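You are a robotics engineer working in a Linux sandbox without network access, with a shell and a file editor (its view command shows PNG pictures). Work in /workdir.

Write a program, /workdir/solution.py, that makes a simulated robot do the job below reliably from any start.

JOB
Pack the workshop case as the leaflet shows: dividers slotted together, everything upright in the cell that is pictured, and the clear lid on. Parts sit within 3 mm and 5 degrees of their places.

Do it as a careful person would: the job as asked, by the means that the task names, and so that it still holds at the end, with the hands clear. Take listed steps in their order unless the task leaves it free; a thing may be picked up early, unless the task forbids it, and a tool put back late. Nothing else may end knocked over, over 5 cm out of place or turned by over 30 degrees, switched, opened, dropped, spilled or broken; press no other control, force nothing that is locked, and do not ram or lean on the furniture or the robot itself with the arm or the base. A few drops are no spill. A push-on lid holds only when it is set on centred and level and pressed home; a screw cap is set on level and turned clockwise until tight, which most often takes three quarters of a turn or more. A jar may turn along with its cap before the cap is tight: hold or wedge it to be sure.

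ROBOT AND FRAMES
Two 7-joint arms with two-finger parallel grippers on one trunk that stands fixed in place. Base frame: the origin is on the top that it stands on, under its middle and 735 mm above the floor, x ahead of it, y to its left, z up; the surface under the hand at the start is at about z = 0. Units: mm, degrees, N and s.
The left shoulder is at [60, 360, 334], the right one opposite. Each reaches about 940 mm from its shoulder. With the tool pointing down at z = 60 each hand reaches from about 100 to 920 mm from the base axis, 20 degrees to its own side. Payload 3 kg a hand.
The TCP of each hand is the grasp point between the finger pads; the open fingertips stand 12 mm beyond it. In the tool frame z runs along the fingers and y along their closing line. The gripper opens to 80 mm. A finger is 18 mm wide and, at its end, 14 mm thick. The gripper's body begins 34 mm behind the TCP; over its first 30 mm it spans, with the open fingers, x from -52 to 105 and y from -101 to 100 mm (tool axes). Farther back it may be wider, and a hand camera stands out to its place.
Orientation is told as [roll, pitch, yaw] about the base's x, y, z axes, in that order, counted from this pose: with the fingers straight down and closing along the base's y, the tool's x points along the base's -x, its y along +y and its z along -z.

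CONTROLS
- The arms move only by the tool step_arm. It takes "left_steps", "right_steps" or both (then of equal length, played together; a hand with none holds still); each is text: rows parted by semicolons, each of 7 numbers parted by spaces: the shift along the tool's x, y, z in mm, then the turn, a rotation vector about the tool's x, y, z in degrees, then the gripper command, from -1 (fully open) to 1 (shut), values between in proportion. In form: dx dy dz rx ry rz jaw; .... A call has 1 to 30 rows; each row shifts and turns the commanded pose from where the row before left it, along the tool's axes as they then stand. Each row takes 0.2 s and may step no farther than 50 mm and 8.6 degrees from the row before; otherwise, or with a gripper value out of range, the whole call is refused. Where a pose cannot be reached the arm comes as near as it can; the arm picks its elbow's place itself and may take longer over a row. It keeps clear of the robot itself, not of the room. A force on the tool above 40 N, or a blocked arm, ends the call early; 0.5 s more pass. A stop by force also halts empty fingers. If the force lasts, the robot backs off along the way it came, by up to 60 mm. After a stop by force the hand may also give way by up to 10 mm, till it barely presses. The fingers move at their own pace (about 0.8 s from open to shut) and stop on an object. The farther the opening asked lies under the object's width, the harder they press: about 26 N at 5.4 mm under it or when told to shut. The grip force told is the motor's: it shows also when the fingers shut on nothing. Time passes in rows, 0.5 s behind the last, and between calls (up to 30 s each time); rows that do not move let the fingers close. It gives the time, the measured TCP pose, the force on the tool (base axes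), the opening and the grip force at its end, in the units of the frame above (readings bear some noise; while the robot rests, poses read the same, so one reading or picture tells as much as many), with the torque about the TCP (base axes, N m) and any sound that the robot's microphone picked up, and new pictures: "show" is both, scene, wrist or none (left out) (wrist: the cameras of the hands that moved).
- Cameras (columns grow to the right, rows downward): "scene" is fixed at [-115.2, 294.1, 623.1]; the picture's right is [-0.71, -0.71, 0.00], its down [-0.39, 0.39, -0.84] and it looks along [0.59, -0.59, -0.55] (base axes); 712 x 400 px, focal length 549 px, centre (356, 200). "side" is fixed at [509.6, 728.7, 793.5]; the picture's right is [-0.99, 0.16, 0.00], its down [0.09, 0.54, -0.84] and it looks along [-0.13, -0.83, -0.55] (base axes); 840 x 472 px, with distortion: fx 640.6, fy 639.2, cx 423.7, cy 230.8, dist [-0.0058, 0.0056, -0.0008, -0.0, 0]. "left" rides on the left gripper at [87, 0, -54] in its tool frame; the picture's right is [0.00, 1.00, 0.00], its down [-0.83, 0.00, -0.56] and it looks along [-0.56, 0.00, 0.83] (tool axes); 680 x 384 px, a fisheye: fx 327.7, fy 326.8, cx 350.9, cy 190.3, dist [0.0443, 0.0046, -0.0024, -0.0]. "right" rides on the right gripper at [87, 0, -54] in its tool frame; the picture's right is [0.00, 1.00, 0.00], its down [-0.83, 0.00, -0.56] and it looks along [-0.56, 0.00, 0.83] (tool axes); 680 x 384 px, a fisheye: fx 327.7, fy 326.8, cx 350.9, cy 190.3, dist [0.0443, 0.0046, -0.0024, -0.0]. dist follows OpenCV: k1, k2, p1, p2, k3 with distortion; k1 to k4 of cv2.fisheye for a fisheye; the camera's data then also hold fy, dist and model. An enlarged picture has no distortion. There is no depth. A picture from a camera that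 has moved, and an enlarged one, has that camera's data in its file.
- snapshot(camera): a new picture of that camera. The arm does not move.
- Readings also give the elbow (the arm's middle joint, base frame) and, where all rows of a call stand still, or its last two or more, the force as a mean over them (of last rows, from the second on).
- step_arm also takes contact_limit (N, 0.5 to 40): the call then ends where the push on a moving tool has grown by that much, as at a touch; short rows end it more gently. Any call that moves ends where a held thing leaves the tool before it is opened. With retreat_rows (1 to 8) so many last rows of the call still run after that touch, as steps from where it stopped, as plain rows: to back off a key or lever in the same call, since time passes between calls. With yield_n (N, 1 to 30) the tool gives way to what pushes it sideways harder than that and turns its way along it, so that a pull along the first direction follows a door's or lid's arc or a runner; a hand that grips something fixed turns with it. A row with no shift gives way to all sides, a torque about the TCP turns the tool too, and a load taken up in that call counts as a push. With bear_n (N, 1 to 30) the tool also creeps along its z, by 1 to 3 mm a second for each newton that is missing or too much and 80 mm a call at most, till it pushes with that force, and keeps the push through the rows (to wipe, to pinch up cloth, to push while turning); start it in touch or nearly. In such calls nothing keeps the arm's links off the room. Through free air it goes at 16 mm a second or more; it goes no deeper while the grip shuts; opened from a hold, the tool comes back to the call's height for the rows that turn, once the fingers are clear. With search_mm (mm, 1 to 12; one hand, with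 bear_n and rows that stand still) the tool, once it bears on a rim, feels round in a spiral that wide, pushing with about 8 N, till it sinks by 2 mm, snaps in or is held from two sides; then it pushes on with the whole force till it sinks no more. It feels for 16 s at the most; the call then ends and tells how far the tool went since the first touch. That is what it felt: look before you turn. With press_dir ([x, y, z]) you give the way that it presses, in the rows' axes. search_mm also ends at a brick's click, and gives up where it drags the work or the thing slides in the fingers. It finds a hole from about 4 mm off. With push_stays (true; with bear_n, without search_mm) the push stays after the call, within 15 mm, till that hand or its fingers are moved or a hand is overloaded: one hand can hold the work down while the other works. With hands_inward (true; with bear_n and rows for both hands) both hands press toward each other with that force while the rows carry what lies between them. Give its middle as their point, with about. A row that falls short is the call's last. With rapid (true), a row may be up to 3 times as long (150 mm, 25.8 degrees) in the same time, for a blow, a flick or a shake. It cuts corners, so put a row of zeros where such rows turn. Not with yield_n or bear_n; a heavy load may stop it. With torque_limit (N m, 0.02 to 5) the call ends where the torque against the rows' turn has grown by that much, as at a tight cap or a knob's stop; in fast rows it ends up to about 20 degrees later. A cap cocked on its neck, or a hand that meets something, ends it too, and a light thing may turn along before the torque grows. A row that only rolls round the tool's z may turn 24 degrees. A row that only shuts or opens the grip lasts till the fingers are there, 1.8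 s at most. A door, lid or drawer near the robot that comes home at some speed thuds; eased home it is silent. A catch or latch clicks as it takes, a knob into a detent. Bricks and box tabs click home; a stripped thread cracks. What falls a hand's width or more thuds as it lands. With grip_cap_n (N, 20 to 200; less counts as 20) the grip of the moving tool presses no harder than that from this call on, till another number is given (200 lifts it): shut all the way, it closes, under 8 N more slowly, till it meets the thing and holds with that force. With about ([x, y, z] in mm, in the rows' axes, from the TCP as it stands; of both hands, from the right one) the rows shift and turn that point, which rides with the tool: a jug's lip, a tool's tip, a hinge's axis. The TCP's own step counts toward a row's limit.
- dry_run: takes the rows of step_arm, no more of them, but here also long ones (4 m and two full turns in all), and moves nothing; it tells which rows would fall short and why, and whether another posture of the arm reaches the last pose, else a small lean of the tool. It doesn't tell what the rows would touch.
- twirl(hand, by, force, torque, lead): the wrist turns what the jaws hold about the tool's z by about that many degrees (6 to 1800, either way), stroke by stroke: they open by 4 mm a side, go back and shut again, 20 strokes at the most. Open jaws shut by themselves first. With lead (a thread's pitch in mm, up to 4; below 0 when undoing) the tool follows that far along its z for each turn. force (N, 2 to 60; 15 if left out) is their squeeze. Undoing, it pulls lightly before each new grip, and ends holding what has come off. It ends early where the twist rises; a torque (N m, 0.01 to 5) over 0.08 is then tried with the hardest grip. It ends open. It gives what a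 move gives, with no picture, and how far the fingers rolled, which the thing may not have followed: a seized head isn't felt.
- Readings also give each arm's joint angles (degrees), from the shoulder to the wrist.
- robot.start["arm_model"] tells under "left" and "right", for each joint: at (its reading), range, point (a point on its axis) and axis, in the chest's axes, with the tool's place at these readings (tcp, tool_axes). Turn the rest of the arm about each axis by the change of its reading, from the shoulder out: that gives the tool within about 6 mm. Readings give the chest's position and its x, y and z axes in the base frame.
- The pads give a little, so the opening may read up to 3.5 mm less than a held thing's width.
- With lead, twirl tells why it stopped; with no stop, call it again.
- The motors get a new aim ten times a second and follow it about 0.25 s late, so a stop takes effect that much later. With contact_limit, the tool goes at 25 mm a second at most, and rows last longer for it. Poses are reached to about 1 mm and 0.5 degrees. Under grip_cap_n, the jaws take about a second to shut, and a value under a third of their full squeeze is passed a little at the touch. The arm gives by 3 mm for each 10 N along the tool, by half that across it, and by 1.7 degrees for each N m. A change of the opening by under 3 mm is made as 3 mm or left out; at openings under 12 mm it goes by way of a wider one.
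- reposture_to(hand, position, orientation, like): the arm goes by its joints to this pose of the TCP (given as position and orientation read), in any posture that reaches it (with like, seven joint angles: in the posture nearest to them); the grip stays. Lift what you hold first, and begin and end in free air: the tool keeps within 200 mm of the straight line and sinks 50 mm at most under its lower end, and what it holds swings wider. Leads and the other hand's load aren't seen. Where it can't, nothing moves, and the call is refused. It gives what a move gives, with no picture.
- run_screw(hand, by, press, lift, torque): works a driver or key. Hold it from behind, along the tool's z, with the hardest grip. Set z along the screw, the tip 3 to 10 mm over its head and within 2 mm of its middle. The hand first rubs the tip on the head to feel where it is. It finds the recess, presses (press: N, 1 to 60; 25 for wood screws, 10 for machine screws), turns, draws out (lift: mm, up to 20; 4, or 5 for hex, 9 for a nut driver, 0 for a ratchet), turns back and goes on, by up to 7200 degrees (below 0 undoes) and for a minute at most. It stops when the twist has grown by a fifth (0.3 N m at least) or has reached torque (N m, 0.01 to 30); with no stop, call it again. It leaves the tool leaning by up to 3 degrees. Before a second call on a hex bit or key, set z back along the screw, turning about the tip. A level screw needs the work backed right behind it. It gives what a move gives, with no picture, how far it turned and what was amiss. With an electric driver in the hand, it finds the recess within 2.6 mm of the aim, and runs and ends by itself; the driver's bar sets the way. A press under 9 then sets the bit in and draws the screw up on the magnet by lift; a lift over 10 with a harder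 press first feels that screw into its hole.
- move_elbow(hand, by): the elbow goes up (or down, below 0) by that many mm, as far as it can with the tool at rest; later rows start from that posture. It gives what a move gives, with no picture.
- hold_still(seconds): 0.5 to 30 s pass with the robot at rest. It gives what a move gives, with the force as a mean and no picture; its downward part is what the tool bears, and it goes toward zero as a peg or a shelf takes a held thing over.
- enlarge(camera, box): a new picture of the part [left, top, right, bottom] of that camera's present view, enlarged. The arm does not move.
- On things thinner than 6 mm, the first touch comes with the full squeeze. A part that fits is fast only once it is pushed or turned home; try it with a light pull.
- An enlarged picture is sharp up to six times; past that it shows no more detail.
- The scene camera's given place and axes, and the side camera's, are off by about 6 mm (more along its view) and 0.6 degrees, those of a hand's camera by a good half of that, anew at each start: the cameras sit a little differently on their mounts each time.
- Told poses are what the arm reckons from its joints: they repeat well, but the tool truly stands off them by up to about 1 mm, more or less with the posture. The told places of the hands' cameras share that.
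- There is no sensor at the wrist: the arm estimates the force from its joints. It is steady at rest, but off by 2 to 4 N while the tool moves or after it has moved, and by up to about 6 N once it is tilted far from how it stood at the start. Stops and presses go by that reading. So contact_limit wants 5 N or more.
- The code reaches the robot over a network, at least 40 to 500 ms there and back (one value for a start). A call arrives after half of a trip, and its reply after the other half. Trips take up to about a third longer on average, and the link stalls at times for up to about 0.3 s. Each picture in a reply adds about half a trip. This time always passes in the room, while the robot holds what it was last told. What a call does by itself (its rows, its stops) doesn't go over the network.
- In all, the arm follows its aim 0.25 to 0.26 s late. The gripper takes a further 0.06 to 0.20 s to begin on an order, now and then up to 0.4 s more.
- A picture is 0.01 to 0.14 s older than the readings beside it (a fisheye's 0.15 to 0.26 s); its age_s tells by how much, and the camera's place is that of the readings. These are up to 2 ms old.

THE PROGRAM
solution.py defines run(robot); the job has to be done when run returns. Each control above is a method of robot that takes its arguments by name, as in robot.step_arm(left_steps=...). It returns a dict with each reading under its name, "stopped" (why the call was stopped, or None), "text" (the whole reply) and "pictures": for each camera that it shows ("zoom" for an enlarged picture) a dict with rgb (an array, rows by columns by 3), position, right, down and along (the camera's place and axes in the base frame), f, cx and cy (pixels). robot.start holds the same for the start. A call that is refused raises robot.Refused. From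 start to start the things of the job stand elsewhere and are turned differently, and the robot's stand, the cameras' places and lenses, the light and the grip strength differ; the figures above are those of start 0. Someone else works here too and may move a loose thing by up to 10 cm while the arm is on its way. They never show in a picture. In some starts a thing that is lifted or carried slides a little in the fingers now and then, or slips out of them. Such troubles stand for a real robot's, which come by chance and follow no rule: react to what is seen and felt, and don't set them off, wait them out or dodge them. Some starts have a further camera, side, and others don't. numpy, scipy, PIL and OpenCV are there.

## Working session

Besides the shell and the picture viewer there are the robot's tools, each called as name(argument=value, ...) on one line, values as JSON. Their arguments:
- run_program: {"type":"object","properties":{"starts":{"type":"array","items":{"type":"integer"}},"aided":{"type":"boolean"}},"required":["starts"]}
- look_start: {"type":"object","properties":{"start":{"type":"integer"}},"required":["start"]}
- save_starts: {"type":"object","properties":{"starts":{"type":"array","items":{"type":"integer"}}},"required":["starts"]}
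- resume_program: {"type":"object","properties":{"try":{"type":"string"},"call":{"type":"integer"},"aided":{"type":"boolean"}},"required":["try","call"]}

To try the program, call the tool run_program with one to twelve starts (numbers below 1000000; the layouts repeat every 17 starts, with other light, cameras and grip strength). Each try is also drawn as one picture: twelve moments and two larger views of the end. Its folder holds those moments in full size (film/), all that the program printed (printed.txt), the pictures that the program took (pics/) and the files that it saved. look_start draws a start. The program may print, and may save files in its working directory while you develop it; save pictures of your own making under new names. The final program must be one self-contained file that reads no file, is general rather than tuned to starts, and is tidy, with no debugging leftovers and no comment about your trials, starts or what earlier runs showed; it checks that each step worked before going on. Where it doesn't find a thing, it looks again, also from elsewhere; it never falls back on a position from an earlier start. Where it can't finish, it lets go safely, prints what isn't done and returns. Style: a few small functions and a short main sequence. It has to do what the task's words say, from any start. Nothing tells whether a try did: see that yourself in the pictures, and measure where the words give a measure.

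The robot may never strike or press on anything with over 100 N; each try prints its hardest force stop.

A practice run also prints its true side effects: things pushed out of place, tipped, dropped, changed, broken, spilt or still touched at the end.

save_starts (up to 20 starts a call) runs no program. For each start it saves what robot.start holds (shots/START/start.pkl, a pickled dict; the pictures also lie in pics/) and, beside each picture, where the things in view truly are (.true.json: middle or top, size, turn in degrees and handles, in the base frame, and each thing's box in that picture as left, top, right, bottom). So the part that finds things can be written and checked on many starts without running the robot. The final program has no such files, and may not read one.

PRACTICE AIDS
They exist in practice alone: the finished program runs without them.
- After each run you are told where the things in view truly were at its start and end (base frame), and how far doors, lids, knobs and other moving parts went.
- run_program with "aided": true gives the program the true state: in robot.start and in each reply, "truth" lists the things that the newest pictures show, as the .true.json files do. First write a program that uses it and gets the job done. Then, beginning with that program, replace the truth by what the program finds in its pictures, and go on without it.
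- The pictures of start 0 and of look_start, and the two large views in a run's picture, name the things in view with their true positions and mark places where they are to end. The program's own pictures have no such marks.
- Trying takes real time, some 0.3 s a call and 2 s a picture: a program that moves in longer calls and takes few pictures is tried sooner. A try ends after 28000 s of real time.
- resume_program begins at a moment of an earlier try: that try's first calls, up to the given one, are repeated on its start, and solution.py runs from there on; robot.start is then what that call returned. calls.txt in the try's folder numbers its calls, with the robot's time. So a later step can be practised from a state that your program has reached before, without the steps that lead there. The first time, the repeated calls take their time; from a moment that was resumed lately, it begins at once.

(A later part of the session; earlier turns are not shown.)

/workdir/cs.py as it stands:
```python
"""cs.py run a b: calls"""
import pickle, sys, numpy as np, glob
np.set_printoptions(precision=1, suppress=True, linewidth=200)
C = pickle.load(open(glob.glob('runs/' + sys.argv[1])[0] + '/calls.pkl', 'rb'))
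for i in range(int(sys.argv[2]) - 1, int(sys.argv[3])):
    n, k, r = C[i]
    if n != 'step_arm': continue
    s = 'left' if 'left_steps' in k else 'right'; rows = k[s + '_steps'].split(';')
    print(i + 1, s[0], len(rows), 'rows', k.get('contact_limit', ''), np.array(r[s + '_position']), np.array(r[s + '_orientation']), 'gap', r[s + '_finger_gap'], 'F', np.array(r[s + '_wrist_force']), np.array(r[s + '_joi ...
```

```bash
cd /workdir && awk '/put_in \[call 248/,/put_in \[call 318/' runs/036_start11/log.txt | sed -E 's/ +/ /g' | cut -c1-200 | grep -v "^ note" | head -40; cat ov.py | head -30; ls runs/036_start11 | head -150 | tr '\n' ' '
```

```text
put_in [call 248 t 582] right short divider gap 2.5 yaw -0 drop 0.0
 !stop call 252 stopped in row 12 (right hand): the force on the tool changed by as much as was asked; the commanded pose now lies on the row's line, as far along as the tool got
 fit 256 short divider [ 312.62 -314.23 101. -0.29 0.16 -179.93] d [-1.06 -0.1 1.28 0. 0.16 0.04] sup 0.75 score 0.00 TRUE [311.0, -314.0] top 99.0 yaw 0.0 tilt 0
 fit 256 short divider [ 312.43 -314.2 99.42 0. 0.01 -179.89] d [ 1.15 0.84 -0.29 0. 0.01 -1.51] sup 0.50 score 0.46 TRUE [311.0, -314.0] top 99.0 yaw 0.0 tilt 0
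 fit 258 case [ 311.73 -370.3 41.78 0.16 -0.12 -89.99] d [-0.11 0.68 -0.22 0.16 -0.12 0.04] sup 0.99 score 0.00 TRUE [311.0, -370.0] top 42.0 yaw -90.0 tilt 0
 fit 261 short divider [ 311.06 -314.2 76.16 0.1 0.36 179.65] d [ 0.25 -0.11 -1.61 0. -0.1 0.07] sup 0.94 score 0.00 TRUE [310.0, -314.0] top 76.0 yaw 0.0 tilt 0
 fit 263 case [ 311.51 -370.23 41.54 0.45 -0.1 -90.04] d [-0.08 -0.22 -0.46 0.45 -0.1 -0.05] sup 0.99 score 0.00 TRUE [311.0, -370.0] top 42.0 yaw -90.0 tilt 0
 !stop call 266 stopped in row 6 (right hand): the force on the tool changed by as much as was asked; the commanded pose now lies on the row's line, as far along as the tool got
 !stop call 269 stopped in row 8 (right hand): the force on the tool changed by as much as was asked; the commanded pose now lies on the row's line, as far along as the tool got
 !stop call 271 stopped in row 3 (right hand): the force on the tool changed by as much as was asked; the commanded pose now lies on the row's line, as far along as the tool got
 !stop call 275 stopped in row 8 (right hand): the force on the tool changed by as much as was asked; the commanded pose now lies on the row's line, as far along as the tool got
 fit 279 short divider [ 309.06 -313.99 101. 0.19 0.37 179.49] d [ 2.11 0.18 1.59 -0. 0.07 -0.38] sup 0.65 score 0.00 TRUE [310.0, -314.0] top 129.0 yaw 0.0 tilt 15
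 fit 279 short divider [ 309.13 -313.99 101.21 -0. 0.1 179.49] d [ 1.05 0.18 1.79 -0. 0.1 -0.38] sup 0.59 score 0.52 TRUE [310.0, -314.0] top 129.0 yaw 0.0 tilt 15
 fit 281 case [ 312.14 -370.43 41.76 0.06 -0.07 -90.02] d [ 0.2 0.63 -0.24 0.06 -0.07 0.02] sup 0.99 score 0.00 TRUE [312.0, -370.0] top 42.0 yaw -90.0 tilt 0
 fit 284 short divider [ 311.64 -313.74 77.15 0.19 0.03 179.86] d [ 0.9 -0.37 0.02 0. -0.04 -0.13] sup 0.64 score 0.00 TRUE [313.0, -314.0] top 105.0 yaw 0.0 tilt 16
 fit 284 short divider [ 311.65 -313.74 77.2 0. -0.03 179.86] d [-0.11 -0.37 0.07 0. -0.03 -0.13] sup 0.64 score 0.53 TRUE [313.0, -314.0] top 105.0 yaw 0.0 tilt 16
 fit 286 case [ 312.02 -370.02 41.52 0.43 -0.11 -90.06] d [-0.41 -0.13 -0.48 0.43 -0.11 -0.04] sup 0.99 score 0.00 TRUE [312.0, -370.0] top 42.0 yaw -90.0 tilt 0
 !stop call 292 stopped in row 10 (right hand): the force on the tool changed by as much as was asked; the commanded pose now lies on the row's line, as far along as the tool got
 fit 296 short divider [ 313.61 -314.15 99.58 -0. 0.27 179.74] d [-0.52 0.16 -0.28 0. -0.03 0.03] sup 0.59 score 0.00 TRUE [314.0, -314.0] top 128.0 yaw 0.0 tilt 15
 fit 296 short divider [ 313.92 -314.19 101.6 0. 0.08 179.78] d [1.16 0.21 1.74 0. 0.08 0.07] sup 0.62 score 0.62 TRUE [314.0, -314.0] top 128.0 yaw 0.0 tilt 15
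 fit 298 case [ 312.09 -370.26 41.88 0.06 -0.1 -90.01] d [ 0.24 0.08 -0.12 0.06 -0.1 0.04] sup 0.98 score 0.00 TRUE [312.0, -370.0] top 42.0 yaw -90.0 tilt 0
 fit 301 short divider [ 311.07 -314.57 77.1 -0. 0.02 -179.95] d [-0.04 0.06 -0.4 -0. -0.06 -0.22] sup 0.64 score 0.00 TRUE [312.0, -315.0] top 104.0 yaw 1.0 tilt 15
 fit 301 short divider [ 311.09 -314.57 77.09 -0. -0.05 -179.93] d [-1.07 0.07 -0.4 -0. -0.05 -0.21] sup 0.74 score 0.53 TRUE [312.0, -315.0] top 104.0 yaw 1.0 tilt 15
 fit 303 case [ 312.13 -370.14 41.47 0.38 -0.11 -90.07] d [-0.12 0.04 -0.53 0.38 -0.11 -0.05] sup 0.99 score 0.00 TRUE [312.0, -370.0] top 42.0 yaw -90.0 tilt 0
 TROUBLE call 307 the short divider does not go in
survey [call 309 t 684]
 leaflet [ 546. -371. 1.]; case [ 311.7 -370.8 -90. ]; short di [ 457.5 -155.2 -0.1]; short di [ 457.5 -105.2 -0.1]; pink cub [ 491.9 -550.5 -0.1]; yellow c [ 327.2 -632.1 89.8]; green cu [ 242.3 -550
put_in [call 318 t 697] right short divider gap 2.5 yaw 1 drop 0.0
"""ov.py run out call... : views with fitted outlines"""
import sys, pickle, numpy as np, cv2, glob
exec(open('src/1_things.py').read() + open('src/2_vision.py').read())
run = glob.glob('runs/%s*' % sys.argv[1])[0]; log = pickle.load(open(run + '/log.pkl', 'rb'))
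things = {t.name: t for t in [make_case()] + make_parts()}
def load(run, c):
    d = np.load('%s/view%03d.npz' % (run, c)); v = View.__new__(View)
    v.camera, v.f, v.centre, v.rgb, v.tool = d['camera'], float(d['f']), d['centre'], np.float32(d['rgb']) / 255, d['tool']; v.free = d['free'] if 'free' in d else np.pad(np.ones((168, 168), bool), 1); return v
ims = []
for c in map(int, sys.argv[3:]):
    v = load(run, c); im = np.uint8((v.rgb / max(v.rgb.mean() * 2.2, .3)).clip(0, 1) ** .8 * 255).copy()
    for r in log:
        if r['call'] == c:
            for p in v.project(apply(r['pose'], things[r['name']].edges[:, :3]))[0]:
                if v.shows(p): cv2.circle(im, (int(p[0] + .5), int(p[1] + .5)), 1, (255, 0, 0) if r['name'] == 'case' else (0, 255, 0), -1)
    cv2.putText(im, str(c), (5, 20), 0, .7, (255, 255, 0), 2); ims.append(im)
n = 1 if len(ims) == 1 else 2 if len(ims) < 5 else 3 if len(ims) < 10 else 4
while len(ims) % n: ims.append(ims[0] * 0)
im = np.vstack([np.hstack(ims[i:i + n]) for i in range(0, len(ims), n)])
if n > 2: im = cv2.resize(im, None, fx=2.1 / n, fy=2.1 / n, interpolation=cv2.INTER_AREA)
cv2.imwrite(sys.argv[2], im[..., ::-1])
calls.pkl calls.txt film film.png hunts.pkl log.pkl log.txt pics printed.txt solution.py view006.npz view009.npz view012.npz view015.npz view020.npz view023.npz view026.npz view030.npz view033.npz view036.npz view039.npz view058.npz view061.npz view064.npz view067.npz view070.npz view073.npz view076.npz view079.npz view082.npz view085.npz view112.npz view114.npz view117.npz view119.npz view130.npz view133.npz view151.npz view154.npz view157.npz view160.npz view163.npz view166.npz view169.npz view172.npz view175.npz view178.npz view186.npz view189.npz view192.npz view195.npz view198.npz view201.npz view204.npz view212.npz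 view215.npz view218.npz view221.npz view224.npz view227.npz view230.npz view256.npz view258.npz view261.npz view263.npz view279.npz view281.npz view284.npz view286.npz view296.npz view298.npz view301.npz view303.npz view312.npz view315.npz view318.npz view325.npz view327.npz view330.npz view332.npz view342.npz view344.npz view347.npz view349.npz view359.npz view361.npz view364.npz view366.npz view375.npz view378.npz view381.npz view388.npz view390.npz view393.npz view395.npz view405.npz view407.npz view410.npz view412.npz view428.npz view430.npz view433.npz view435.npz view450.npz view453.npz view456.npz view463.npz view465.npz view468.npz view470.npz view480.npz view482.npz view485.npz view487.npz view497.npz view499.npz view502.npz view504.npz view519.npz view522.npz view525.npz 
```

```bash
cd /workdir && python3 cs.py runs/036_start13 83 90; python3 cs.py runs/036_start13 163 172
```

```text
Traceback (most recent call last):
  File "/workdir/cs.py", line 4, in <module>
    C = pickle.load(open(glob.glob('runs/' + sys.argv[1])[0] + '/calls.pkl', 'rb'))
                         ~~~~~~~~~~~~~~~~~~~~~~~~~~~~~~~~^^^
IndexError: list index out of range
Traceback (most recent call last):
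  File "/workdir/cs.py", line 4, in <module>
    C = pickle.load(open(glob.glob('runs/' + sys.argv[1])[0] + '/calls.pkl', 'rb'))
                         ~~~~~~~~~~~~~~~~~~~~~~~~~~~~~~~~^^^
IndexError: list index out of range
```

```bash
cd /workdir && python3 ov.py 036_start11 v/a.png 224 227 256 279 && python3 cs.py 036_start13 83 90; python3 cs.py 036_start13 163 172; python3 cs.py 036_start11 264 276
```

```text
84 r 17 rows  [ 263.4 -207.9   53.1] [ 0.  20.  80.1] gap 0.0 F [-2.  -0.4 -1.4]  
85 r 5 rows 7 [ 265.7 -206.4   29.6] [ 0. 20. 80.] gap 0.0 F [-1.9  0.2 -1. ]  
86 r 6 rows 7 [ 265.  -207.3   22.9] [ 0.  19.9 80. ] gap 0.0 F [ 0.3 -1.7  1.6]  
87 r 10 rows 10 [ 269.5 -207.2   23.2] [ 0.  19.9 80. ] gap 0.5 F [-0.5 -1.3 -0.2]  stopped in row 3 (right hand): the force on the tool passed 
88 r 2 rows  [ 269.6 -207.7   72.8] [ 0.1 19.8 80. ] gap 0.0 F [-1.5  0.4  0.3]  
89 r 15 rows  [ 420.2 -378.9  230.4] [ 0.  20.   0.2] gap 0.0 F [-1.8 -0.9 -0.4]  
164 r 13 rows  [ 421.1 -541.3  450.2] [0.2 0.  0. ] gap 0.0 F [-0.2  0.1 -0.4]  
165 l 17 rows  [ 385.5 -227.5   71.2] [ -0.1   3.9 179.9] gap 40.0 F [0.2 0.  0.6]  
166 l 1 rows  [ 385.6 -225.6   65.1] [ -0.1   3.9 179.9] gap 40.0 F [0.3 0.1 1. ]  
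167 l 8 rows 7 [ 386.5 -226.1   27.5] [  0.2   4.2 180. ] gap 40.0 F [-0.3 -0.3  0. ]  
168 l 7 rows 7 [ 386.  -227.1   20.7] [  0.    3.9 179.4] gap 39.8 F [0.2 0.4 4.5]  
169 l 1 rows  [ 385.8 -227.4   20.7] [  0.    3.8 179.4] gap 26.9 F [-0.7 -0.5  4.6]  
171 l 3 rows  [ 385.5 -226.    84.5] [  0.    3.9 179.4] gap 0.0 F [-0.4  0.8  0.3]  stopped in row 3 (left hand): the held thing left the tool; 
172 l 1 rows  [ 385.6 -226.2   84.5] [  0.    3.9 179.4] gap 20.0 F [-0.5  0.9  0.5]  
264 r 1 rows  [ 335.1 -314.4   71.5] [-0.2 15.2  0. ] gap 2.5 F [-0.1 -1.3  1. ]  
265 r 1 rows  [ 334.6 -312.2   71.3] [-0.2 15.2  0. ] gap 2.5 F [ 0.2 -1.6  1.1]  
266 r 10 rows 6 [ 334.6 -312.2   67.9] [-0.2 15.3  0. ] gap 2.5 F [ 1.4 -2.5  2.2]  stopped in row 6 (right hand): the force on the tool changed
267 r 30 rows  [ 333.9 -315.7   64. ] [-0.4 15.3 -0.6] gap 2.5 F [ 1.  -2.9  3.6]  
268 r 8 rows  [ 334.4 -313.8   62.3] [-0.3 15.4 -0.5] gap 2.5 F [ 5.2 -2.2  5.2]  
269 r 11 rows 8 [ 334.6 -314.8   48. ] [-0.3 15.2 -0.4] gap 2.5 F [ 1.8 -0.7  3.9]  stopped in row 8 (right hand): the force on the tool changed
270 r 29 rows  [ 332.8 -314.3   48. ] [-0.2 14.8  0. ] gap 2.5 F [ 0.6 -0.5  2.2]  
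271 r 5 rows 8 [ 333.7 -314.9   47.5] [-0.2 14.7  0. ] gap 2.5 F [ 0.9 -1.9  3.5]  stopped in row 3 (right hand): the force on the tool changed
272 r 29 rows  [ 333.6 -314.6   47.3] [-0.3 15.3 -0.4] gap 2.5 F [ 0.6 -1.7  3.8]  
273 r 2 rows  [ 333.  -314.5   97.2] [-0.3 15.3 -0.3] gap 2.5 F [ 0.3 -3.2  3.7]  
274 r 2 rows  [ 335.  -256.9   92.1] [-0.1 15.  -0.2] gap 2.5 F [ 0.7 -3.5  2.9]  
275 r 13 rows 12 [ 334.5 -256.9   74.9] [-0.1 15.  -0.3] gap 2.5 F [ 0.9 -0.8  3.8]  stopped in row 8 (right hand): the force on the tool changed
276 r 1 rows  [ 334.5 -257.4  105.3] [-0.1 14.9 -0.2] gap 2.5 F [ 1.1 -2.4  1.6]  
```

View /workdir/v/a.png

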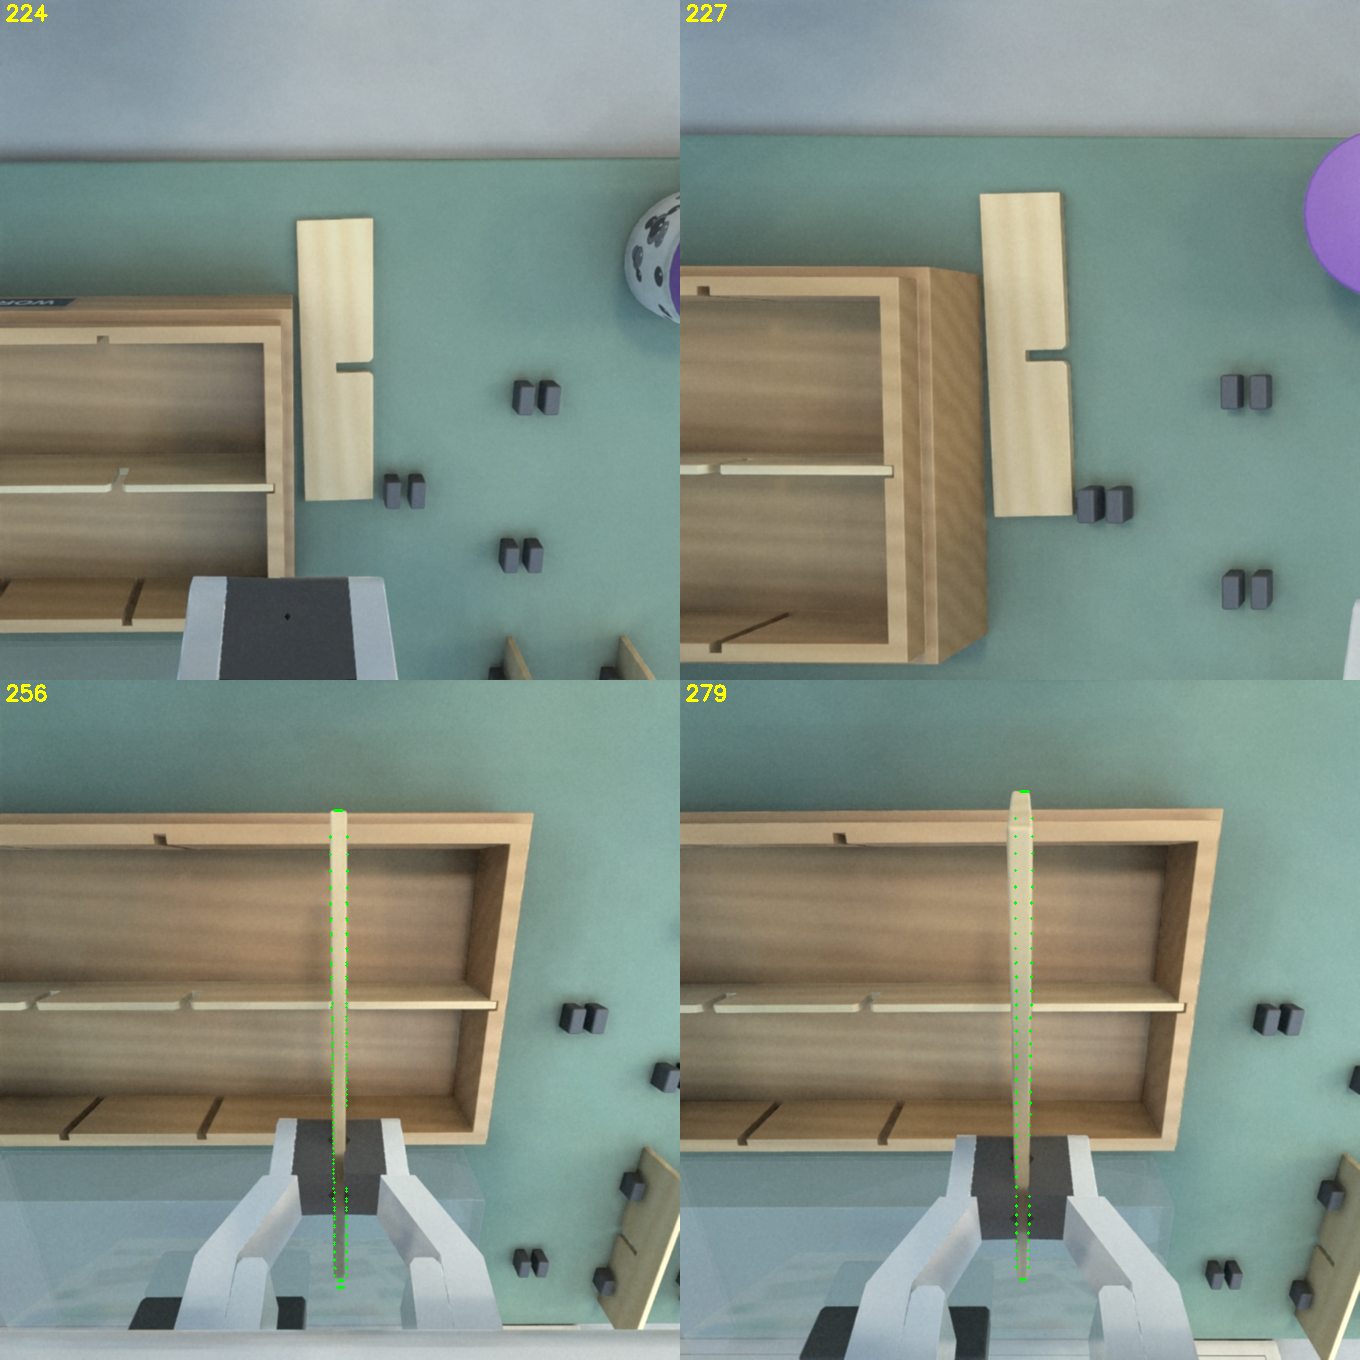

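```bash
cd /workdir && for r in runs/02[4-9]* runs/03*; do [ -f $r/log.txt ] && echo "$(basename $r): $(grep 'note sunk' $r/log.txt | awk '{printf "%s ", $3}')"; done | awk 'NF>1' | cut -c1-150
```

```text
025_start0: 28.2 28.6 28.6 28.2 
025_start1: 28.0 28.3 28.3 28.2 
025_start4: 27.8 28.1 28.1 28.1 
025_start5: 28.2 28.4 28.0 28.0 
027_start1: 28.1 28.1 28.1 27.7 
027_start11: 28.3 27.7 27.9 28.2 
027_start14: 27.9 27.9 28.0 28.4 
027_start15: 28.4 28.0 28.1 28.2 
027_start16: 28.2 27.8 27.6 27.9 
027_start6: 27.8 28.0 27.9 28.0 
027_start7: 28.2 28.3 28.3 28.0 
027_start8: 28.1 27.7 27.9 28.3 
029_start14: 27.6 
029_start2: 28.4 28.6 
029_start6: 27.7 
030_start10: 28.2 28.2 26.6 28.3 
030_start13: 28.0 28.2 28.3 27.9 
030_start16: 28.0 28.0 28.3 27.6 
030_start3: 28.1 28.1 28.1 27.9 
032_start0: 27.8 28.1 27.9 
032_start6: 10.0 9.2 27.4 14.7 14.7 20.6 20.4 17.4 21.0 11.9 25.2 12.4 25.0 20.9 22.0 23.1 23.5 22.9 23.4 
032_start7: 28.1 26.4 27.5 
033_start1: 27.9 28.3 
033_start3: 28.2 27.9 27.4 28.0 
033_start4: 27.8 26.6 27.6 28.1 
033_start8: 28.3 28.0 27.7 28.1 
033_start9: 27.9 27.9 28.0 28.1 
035_start10: 28.1 28.1 3.3 3.3 28.1 27.9 
035_start2: 27.7 28.1 4.2 7.0 28.2 28.4 
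035_start5: 28.2 28.2 28.0 28.1 
036_start11: 28.0 19.9 20.6 19.2 19.8 16.5 21.2 10.7 21.4 
036_start15: 28.1 
036_start5: 27.9 15.7 28.0 
```

```bash
cd /workdir && for r in 035_start10 035_start2; do echo == $r; grep -B12 -A14 "note sunk [34]\.[23]" runs/$r/log.txt | sed -E 's/ +/ /g; s/; the commanded.*//; s/the force on the tool changed by as much as was asked//' | cut -c1-190 | head -30; done; diff <(sed -n '/^def slot_in/,/^def level/p' src_v2/*job.py) <(sed -n '/^def slot_in/,/^def level/p' src/5_job.py)
```

```text
== 035_start10
PACKED short divider
pick [call 97 t 171] short divider right yaw -0 lean 24 off [-28. 0. -1.38] twist 0 gap 15
 fit 100 short divider [ 457.75 -154.81 35.54 0. 0.08 -0.23] d [ 0.35 -0.13 -0.18 -0. 0.04 0.03] sup 1.00 score 0.00 TRUE [457.0, -155.0] top 36.0 yaw 0.0 tilt 0
put_in [call 106 t 183] right short divider gap 2.4 yaw -1 drop 0.0
 fit 110 short divider [ 308.68 -369.84 101.16 -0. -0.27 -0.94] d [ 2.63 0.69 0.5 -0. 0.05 -0.21] sup 0.62 score 0.00 TRUE [304.0, -371.0] top 103.0 yaw -1.0 tilt 10
 fit 110 short divider [ 296.67 -368.42 100.73 -0. 0.01 0.56] d [ 0.62 0.08 0.09 -0. 0.01 1.3 ] sup 0.34 score 0.22 TRUE [304.0, -371.0] top 103.0 yaw -1.0 tilt 10
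 fit 112 case [ 306.84 -370.37 41.98 -0.03 -0.01 -91.02] d [-0.04 0.47 -0.02 -0.03 -0.01 -0.03] sup 0.94 score 0.00 TRUE [306.0, -371.0] top 42.0 yaw -91.0 tilt 0
 fit 115 short divider [ 307.56 -370.4 77.59 0.09 0.12 -1.48] d [ 0.27 0.19 -0.05 0. -0. 0.1 ] sup 0.81 score 0.00 TRUE [303.0, -371.0] top 80.0 yaw -2.0 tilt 10
 fit 117 case [ 306.67 -370.41 42.01 0.03 -0.01 -91.04] d [ 0.05 -0.17 0.01 0.03 -0.01 -0.02] sup 0.95 score 0.00 TRUE [306.0, -371.0] top 42.0 yaw -91.0 tilt 0
 !stop call 120 stopped in row 10 (right hand): 
 note rim [-0.16 -1.82 25.95 -0.35 -0.34 -0.13]
 !stop call 123 stopped in row 3 (right hand): 
 note sunk 3.3
 !stop call 125 stopped in row 2 (right hand): 
 note sunk 3.3
 !stop call 129 stopped in row 11 (right hand): 
 fit 133 short divider [ 308.12 -370. 99.96 0.19 0.22 0.94] d [0.93 1.69 0.13 0. 0.03 1.99] sup 0.33 score 0.00 TRUE [303.0, -372.0] top 100.0 yaw -1.0 tilt 0
 fit 133 short divider [ 295.65 -373.91 99.7 0. -0.01 -4.31] d [-0.56 0.72 -0.12 0. -0.01 -0.1 ] sup 0.35 score 0.20 TRUE [303.0, -372.0] top 100.0 yaw -1.0 tilt 0
 fit 135 case [ 306.08 -370.81 41.77 -0.01 0.01 -91.22] d [ 0.41 -0.58 -0.23 -0.01 0.01 -0.18] sup 0.94 score 0.00 TRUE [306.0, -371.0] top 42.0 yaw -91.0 tilt 0
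 !stop call 138 stopped in row 11 (right hand): 
 fit 142 short divider [ 305.22 -369.11 99.96 0.18 0. -1.35] d [ 0.03 2.27 -0. 0. -0. -0.28] sup 0.00 score 0.00 TRUE [301.0, -372.0] top 100.0 yaw -1.0 tilt 0
 fit 142 short divider [ 293.78 -373.89 99.88 0. -0.01 -4.79] d [-0.42 0.45 -0.07 0. -0.01 1.02] sup 0.38 score 0.21 TRUE [301.0, -372.0] top 100.0 yaw -1.0 tilt 0
 fit 144 case [ 306.13 -370.84 41.79 0. 0.03 -91.22] d [ 0.03 0.05 -0.21 0. 0.03 0. ] sup 0.93 score 0.00 TRUE [306.0, -371.0] top 42.0 yaw -91.0 tilt 0
 TROUBLE call 145 the short divider does not go in
survey [call 147 t 240]
 leaflet [ 543. -371. 0.]; case [ 305.8 -370.3 -91.2]; short di [ 457.8 -154.8 -0.2]; short di [ 457.4 -104.6 -0.2]; pink cub [ 491.1 -549.6 89.9]; yellow c [ 326.9 -631.1 89.8]; green cu [ 
set_down [call 156 t 250] right short divider gap 2.4
 !stop call 159 stopped in row 8 (right hand): 
pick [call 162 t 270] short divider right yaw -1 lean 24 off [-28. 0. -1.38] twist 0 gap 15
== 035_start2
pick [call 98 t 192] short divider right yaw 1 lean 36 off [24. 0. -1.] twist 0 gap 15
 fit 101 short divider [ 432.57 -101.36 35.45 0. 0.03 1.07] d [-0. 0.11 -0.27 0. 0.01 -0.01] sup 1.00 score 0.00 TRUE [432.0, -102.0] top 36.0 yaw 1.0 tilt 0
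put_in [call 107 t 206] right short divider gap 3.1 yaw 1 drop 0.0
 fit 111 short divider [ 286.86 -368.74 100.13 0. 0.07 1.48] d [-0.62 0.02 -0.42 -0. 0.03 0.41] sup 0.54 score 0.00 TRUE [287.0, -369.0] top 102.0 yaw 1.0 tilt 1
 fit 111 short divider [ 286.4 -368.72 99.02 0. 0.04 1.5 ] d [ 0.91 -0.02 -1.53 0. 0.04 -1.15] sup 0.67 score 0.55 TRUE [287.0, -369.0] top 102.0 yaw 1.0 tilt 1
 fit 113 case [ 287.01 -369.2 41.87 -0.15 -0.15 -88.89] d [-0.03 -0.25 -0.13 -0.15 -0.15 -0.01] sup 0.99 score 0.00 TRUE [287.0, -369.0] top 42.0 yaw -89.0 tilt 0
 fit 116 short divider [ 286.26 -369.26 77.2 -0.16 0.55 0.96] d [-0.23 0.15 0.05 0. 0.01 -0.05] sup 0.50 score 0.00 TRUE [287.0, -369.0] top 81.0 yaw 1.0 tilt 1
 fit 116 short divider [ 285.91 -369.26 76.91 0. -0.01 0.95] d [ 1.41 0.12 -0.24 0. -0.01 -0.06] sup 0.50 score 0.61 TRUE [287.0, -369.0] top 81.0 yaw 1.0 tilt 1
 fit 118 case [ 286.85 -369.14 41.91 -0.1 -0.16 -88.91] d [-0.06 -0.16 -0.09 -0.1 -0.16 -0.02] sup 0.94 score 0.00 TRUE [287.0, -369.0] top 42.0 yaw -89.0 tilt 0
 !stop call 121 stopped in row 10 (right hand): 
 note rim [-0.47 -2.18 25.92 0.16 -0.15 -0.14]
 !stop call 124 stopped in row 3 (right hand): 
 note sunk 4.2
 !stop call 126 stopped in row 3 (right hand): 
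 note sunk 7.0
 !stop call 130 stopped in row 13 (right hand): 
 fit 134 short divider [ 288.13 -369.29 99.55 -0.4 -0.09 1.18] d [ 0.37 -0.15 -0.12 -0. 0.01 -0.02] sup 0.88 score 0.00 TRUE [288.0, -369.0] top 100.0 yaw 1.0 tilt 0
 fit 136 case [ 286.98 -369.98 41.81 0. 0.16 -88.84] d [ 0.84 0.11 -0.19 0. 0.16 0.07] sup 1.00 score 0.00 TRUE [287.0, -370.0] top 42.0 yaw -89.0 tilt 0
 fit 139 short divider [ 286.16 -370.33 77.61 0.08 0.12 1.17] d [-0.29 -0.29 -0.03 -0. 0.01 -0.05] sup 0.91 score 0.00 TRUE [286.0, -370.0] top 78.0 yaw 1.0 tilt 0
 fit 141 case [ 287.01 -370.25 41.99 0.03 0.15 -88.82] d [ 0.27 0.03 -0.01 0.03 0.15 0.02] sup 0.91 score 0.00 TRUE [287.0, -370.0] top 42.0 yaw -89.0 tilt 0
 !stop call 144 stopped in row 9 (right hand): 
 note rim [-0.62 -3.01 27.9 0.09 -0.15 -0.02]
 !stop call 147 stopped in row 11 (right hand): 
 note sunk 28.2
 fit 152 case [ 287.29 -370.28 42.02 -0.01 0.17 -88.72] d [ 0.03 0.27 0.02 -0.01 0.17 0.1 ] sup 0.96 score 0.00 TRUE [287.0, -370.0] top 42.0 yaw -89.0 tilt 0
 fit 152 short divider [ 287.48 -369.67 40.97 0.17 0.21 1.28] d [ 0.21 0.61 -1.05 0.01 0.2 -0.02] sup 1.00 score 0.00 TRUE [287.0, -370.0] top 42.0 yaw 1.0 tilt 0
 note result [ 0.21 0.61 -0. 1.25]
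```

```bash
cd /workdir && python3 ov.py 035_start10 v/a.png 133 142 && awk '/set_down \[call 156/,/PACKED/' runs/035_start10/log.txt | sed -E 's/ +/ /g; s/; the commanded.*//; s/the force on the tool changed by as much as was asked//' | cut -c1-170 | head; python3 cs.py 035_start10 126 140
```

```text
set_down [call 156 t 250] right short divider gap 2.4
 !stop call 159 stopped in row 8 (right hand): 
pick [call 162 t 270] short divider right yaw -1 lean 24 off [-28. 0. -1.38] twist 0 gap 15
 fit 165 short divider [ 458.53 -139.5 35.74 -0. 0.06 -1.45] d [-2.83 -0.95 -0.26 -0. 0.06 -0.23] sup 1.00 score 0.00 TRUE [458.0, -140.0] top 36.0 yaw -1.0 tilt 0
put_in [call 171 t 281] right short divider gap 2.4 yaw -1 drop 0.0
 fit 175 short divider [ 305.88 -369.97 100.89 0.18 -0.12 -0.95] d [0.13 0.84 0.16 0. 0.02 0.48] sup 0.59 score 0.00 TRUE [305.0, -371.0] top 101.0 yaw -1.0 tilt 0
 fit 175 short divider [ 297.94 -372.43 100.88 0. 0.01 -4.51] d [1.18 0.47 0.15 0. 0.01 0.08] sup 0.33 score 0.23 TRUE [305.0, -371.0] top 101.0 yaw -1.0 tilt 0
 fit 177 case [ 306.08 -370.66 41.89 0.01 0.03 -91.21] d [ 0.37 0.34 -0.11 0.01 0.03 0.02] sup 0.94 score 0.00 TRUE [306.0, -371.0] top 42.0 yaw -91.0 tilt 0
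 fit 180 short divider [ 305.97 -370.4 78.09 0.18 -0.13 -0.81] d [ 0.09 -0.18 -0.1 -0. -0.01 0.24] sup 0.75 score 0.00 TRUE [305.0, -371.0] top 78.0 yaw -1.0 tilt 0
 fit 180 short divider [ 294.25 -368.55 78.25 0. 0.01 1.1 ] d [0.37 0.66 0.05 0. 0.01 0.57] sup 0.29 score 0.27 TRUE [305.0, -371.0] top 78.0 yaw -1.0 tilt 0
126 r 29 rows  [ 276.5 -371.2   63. ] [-0.1 23.9 -1.2] gap 2.4 F [ 0.1 -1.   2.8]  
127 r 1 rows  [ 276.1 -371.2   98.9] [-0.1 24.  -1.1] gap 2.4 F [-0.6 -0.7 -1.1]  
128 r 3 rows  [ 272.7 -484.4   93.8] [-0.1 24.  -1.2] gap 2.4 F [-3.   0.1 -2.2]  
129 r 13 rows 12 [ 273.5 -484.1   69.4] [ 0.1 23.6 -1.2] gap 2.4 F [-2.1 -0.1 -0.5]  stopped in row 11 (right hand): the force on the tool change
130 r 1 rows  [ 272.8 -483.5   99. ] [ 0.2 23.8 -1.1] gap 2.4 F [-2.2 -1.2 -1.2]  
131 r 3 rows  [ 276.1 -371.6   99.3] [ 0.3 23.8 -1.1] gap 2.4 F [-1.9 -0.4 -0.7]  
136 r 1 rows  [ 276.8 -371.6   99. ] [ 0.3 23.8 -1.1] gap 2.4 F [-2.3  0.1 -0.1]  
137 r 3 rows  [ 270.9 -483.7   94.6] [-0.1 23.5 -1.7] gap 2.4 F [-1.5  0.  -0.4]  
138 r 13 rows 12 [ 273.4 -484.6   69.2] [-0.1 23.5 -1.6] gap 2.4 F [-1.3  0.   0.3]  stopped in row 11 (right hand): the force on the tool change
139 r 1 rows  [ 273.2 -484.1   99.3] [-0.1 23.5 -1.6] gap 2.4 F [-2.  -0.1 -0.8]  
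140 r 3 rows  [ 273.7 -371.3   99.3] [ 0.  23.5 -1.2] gap 2.4 F [-2.  -0.4 -1.6]  
```

View /workdir/v/a.png

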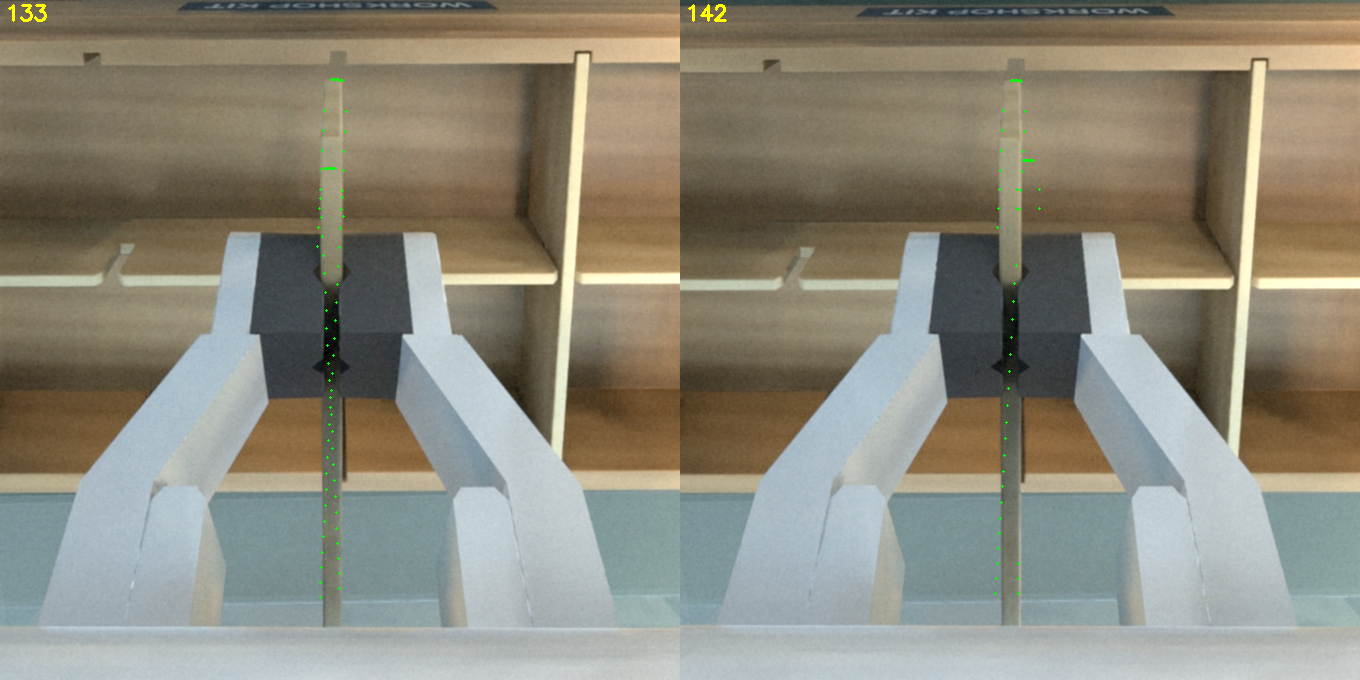

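```bash
cd /workdir && for r in runs/03[2-6]*; do echo "$(basename $r): flat picks $(grep -c 'pick.*divider.*gap 40' $r/log.txt) lost: $(grep -A4 'pick.*divider.*gap 40' $r/log.txt | grep -c 'left the tool') ; all lost $(grep -c 'left the tool' $r/log.txt) nudges $(grep -c '^nudge.*divider' $r/log.txt)"; done; grep -n "slip\|slid" runs/036_start13/printed.txt runs/036_start13/calls.txt | head; sed -n 168,173p runs/036_start13/calls.txt | cut -c1-250
```

```text
032_start0: flat picks 5 lost: 0 ; all lost 0 nudges 0
032_start2: flat picks 0 lost: 0 ; all lost 0 nudges 0
032_start6: flat picks 1 lost: 0 ; all lost 0 nudges 0
032_start7: flat picks 3 lost: 0 ; all lost 0 nudges 0
033_start1: flat picks 5 lost: 0 ; all lost 4 nudges 3
033_start3: flat picks 8 lost: 0 ; all lost 0 nudges 0
033_start4: flat picks 7 lost: 0 ; all lost 0 nudges 1
033_start8: flat picks 5 lost: 0 ; all lost 0 nudges 2
033_start9: flat picks 5 lost: 0 ; all lost 0 nudges 15
034_start9: flat picks 0 lost: 0 ; all lost 0 nudges 0
035_start10: flat picks 0 lost: 0 ; all lost 3 nudges 0
035_start2: flat picks 0 lost: 0 ; all lost 0 nudges 0
035_start5: flat picks 0 lost: 0 ; all lost 0 nudges 0
036_start11: flat picks 2 lost: 0 ; all lost 0 nudges 2
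036_start13: flat picks 1 lost: 1 ; all lost 1 nudges 6
036_start15: flat picks 2 lost: 0 ; all lost 0 nudges 0
036_start5: flat picks 3 lost: 0 ; all lost 0 nudges 0
168 369.2 s step_arm
169 370.4 s step_arm
170 371.5 s hold_still
171 372.5 s step_arm
172 373.7 s step_arm
173 374.8 s hold_still
```

```bash
cd /workdir && python3 ov.py 036_start13 v/a.png 157 163 200 206 && python3 -c "
import cv2; i=cv2.imread('v/a.png'); cv2.imwrite('v/a.png', cv2.resize(i,None,fx=.75,fy=.75,interpolation=cv2.INTER_AREA))"
```

```text
(no output)
```

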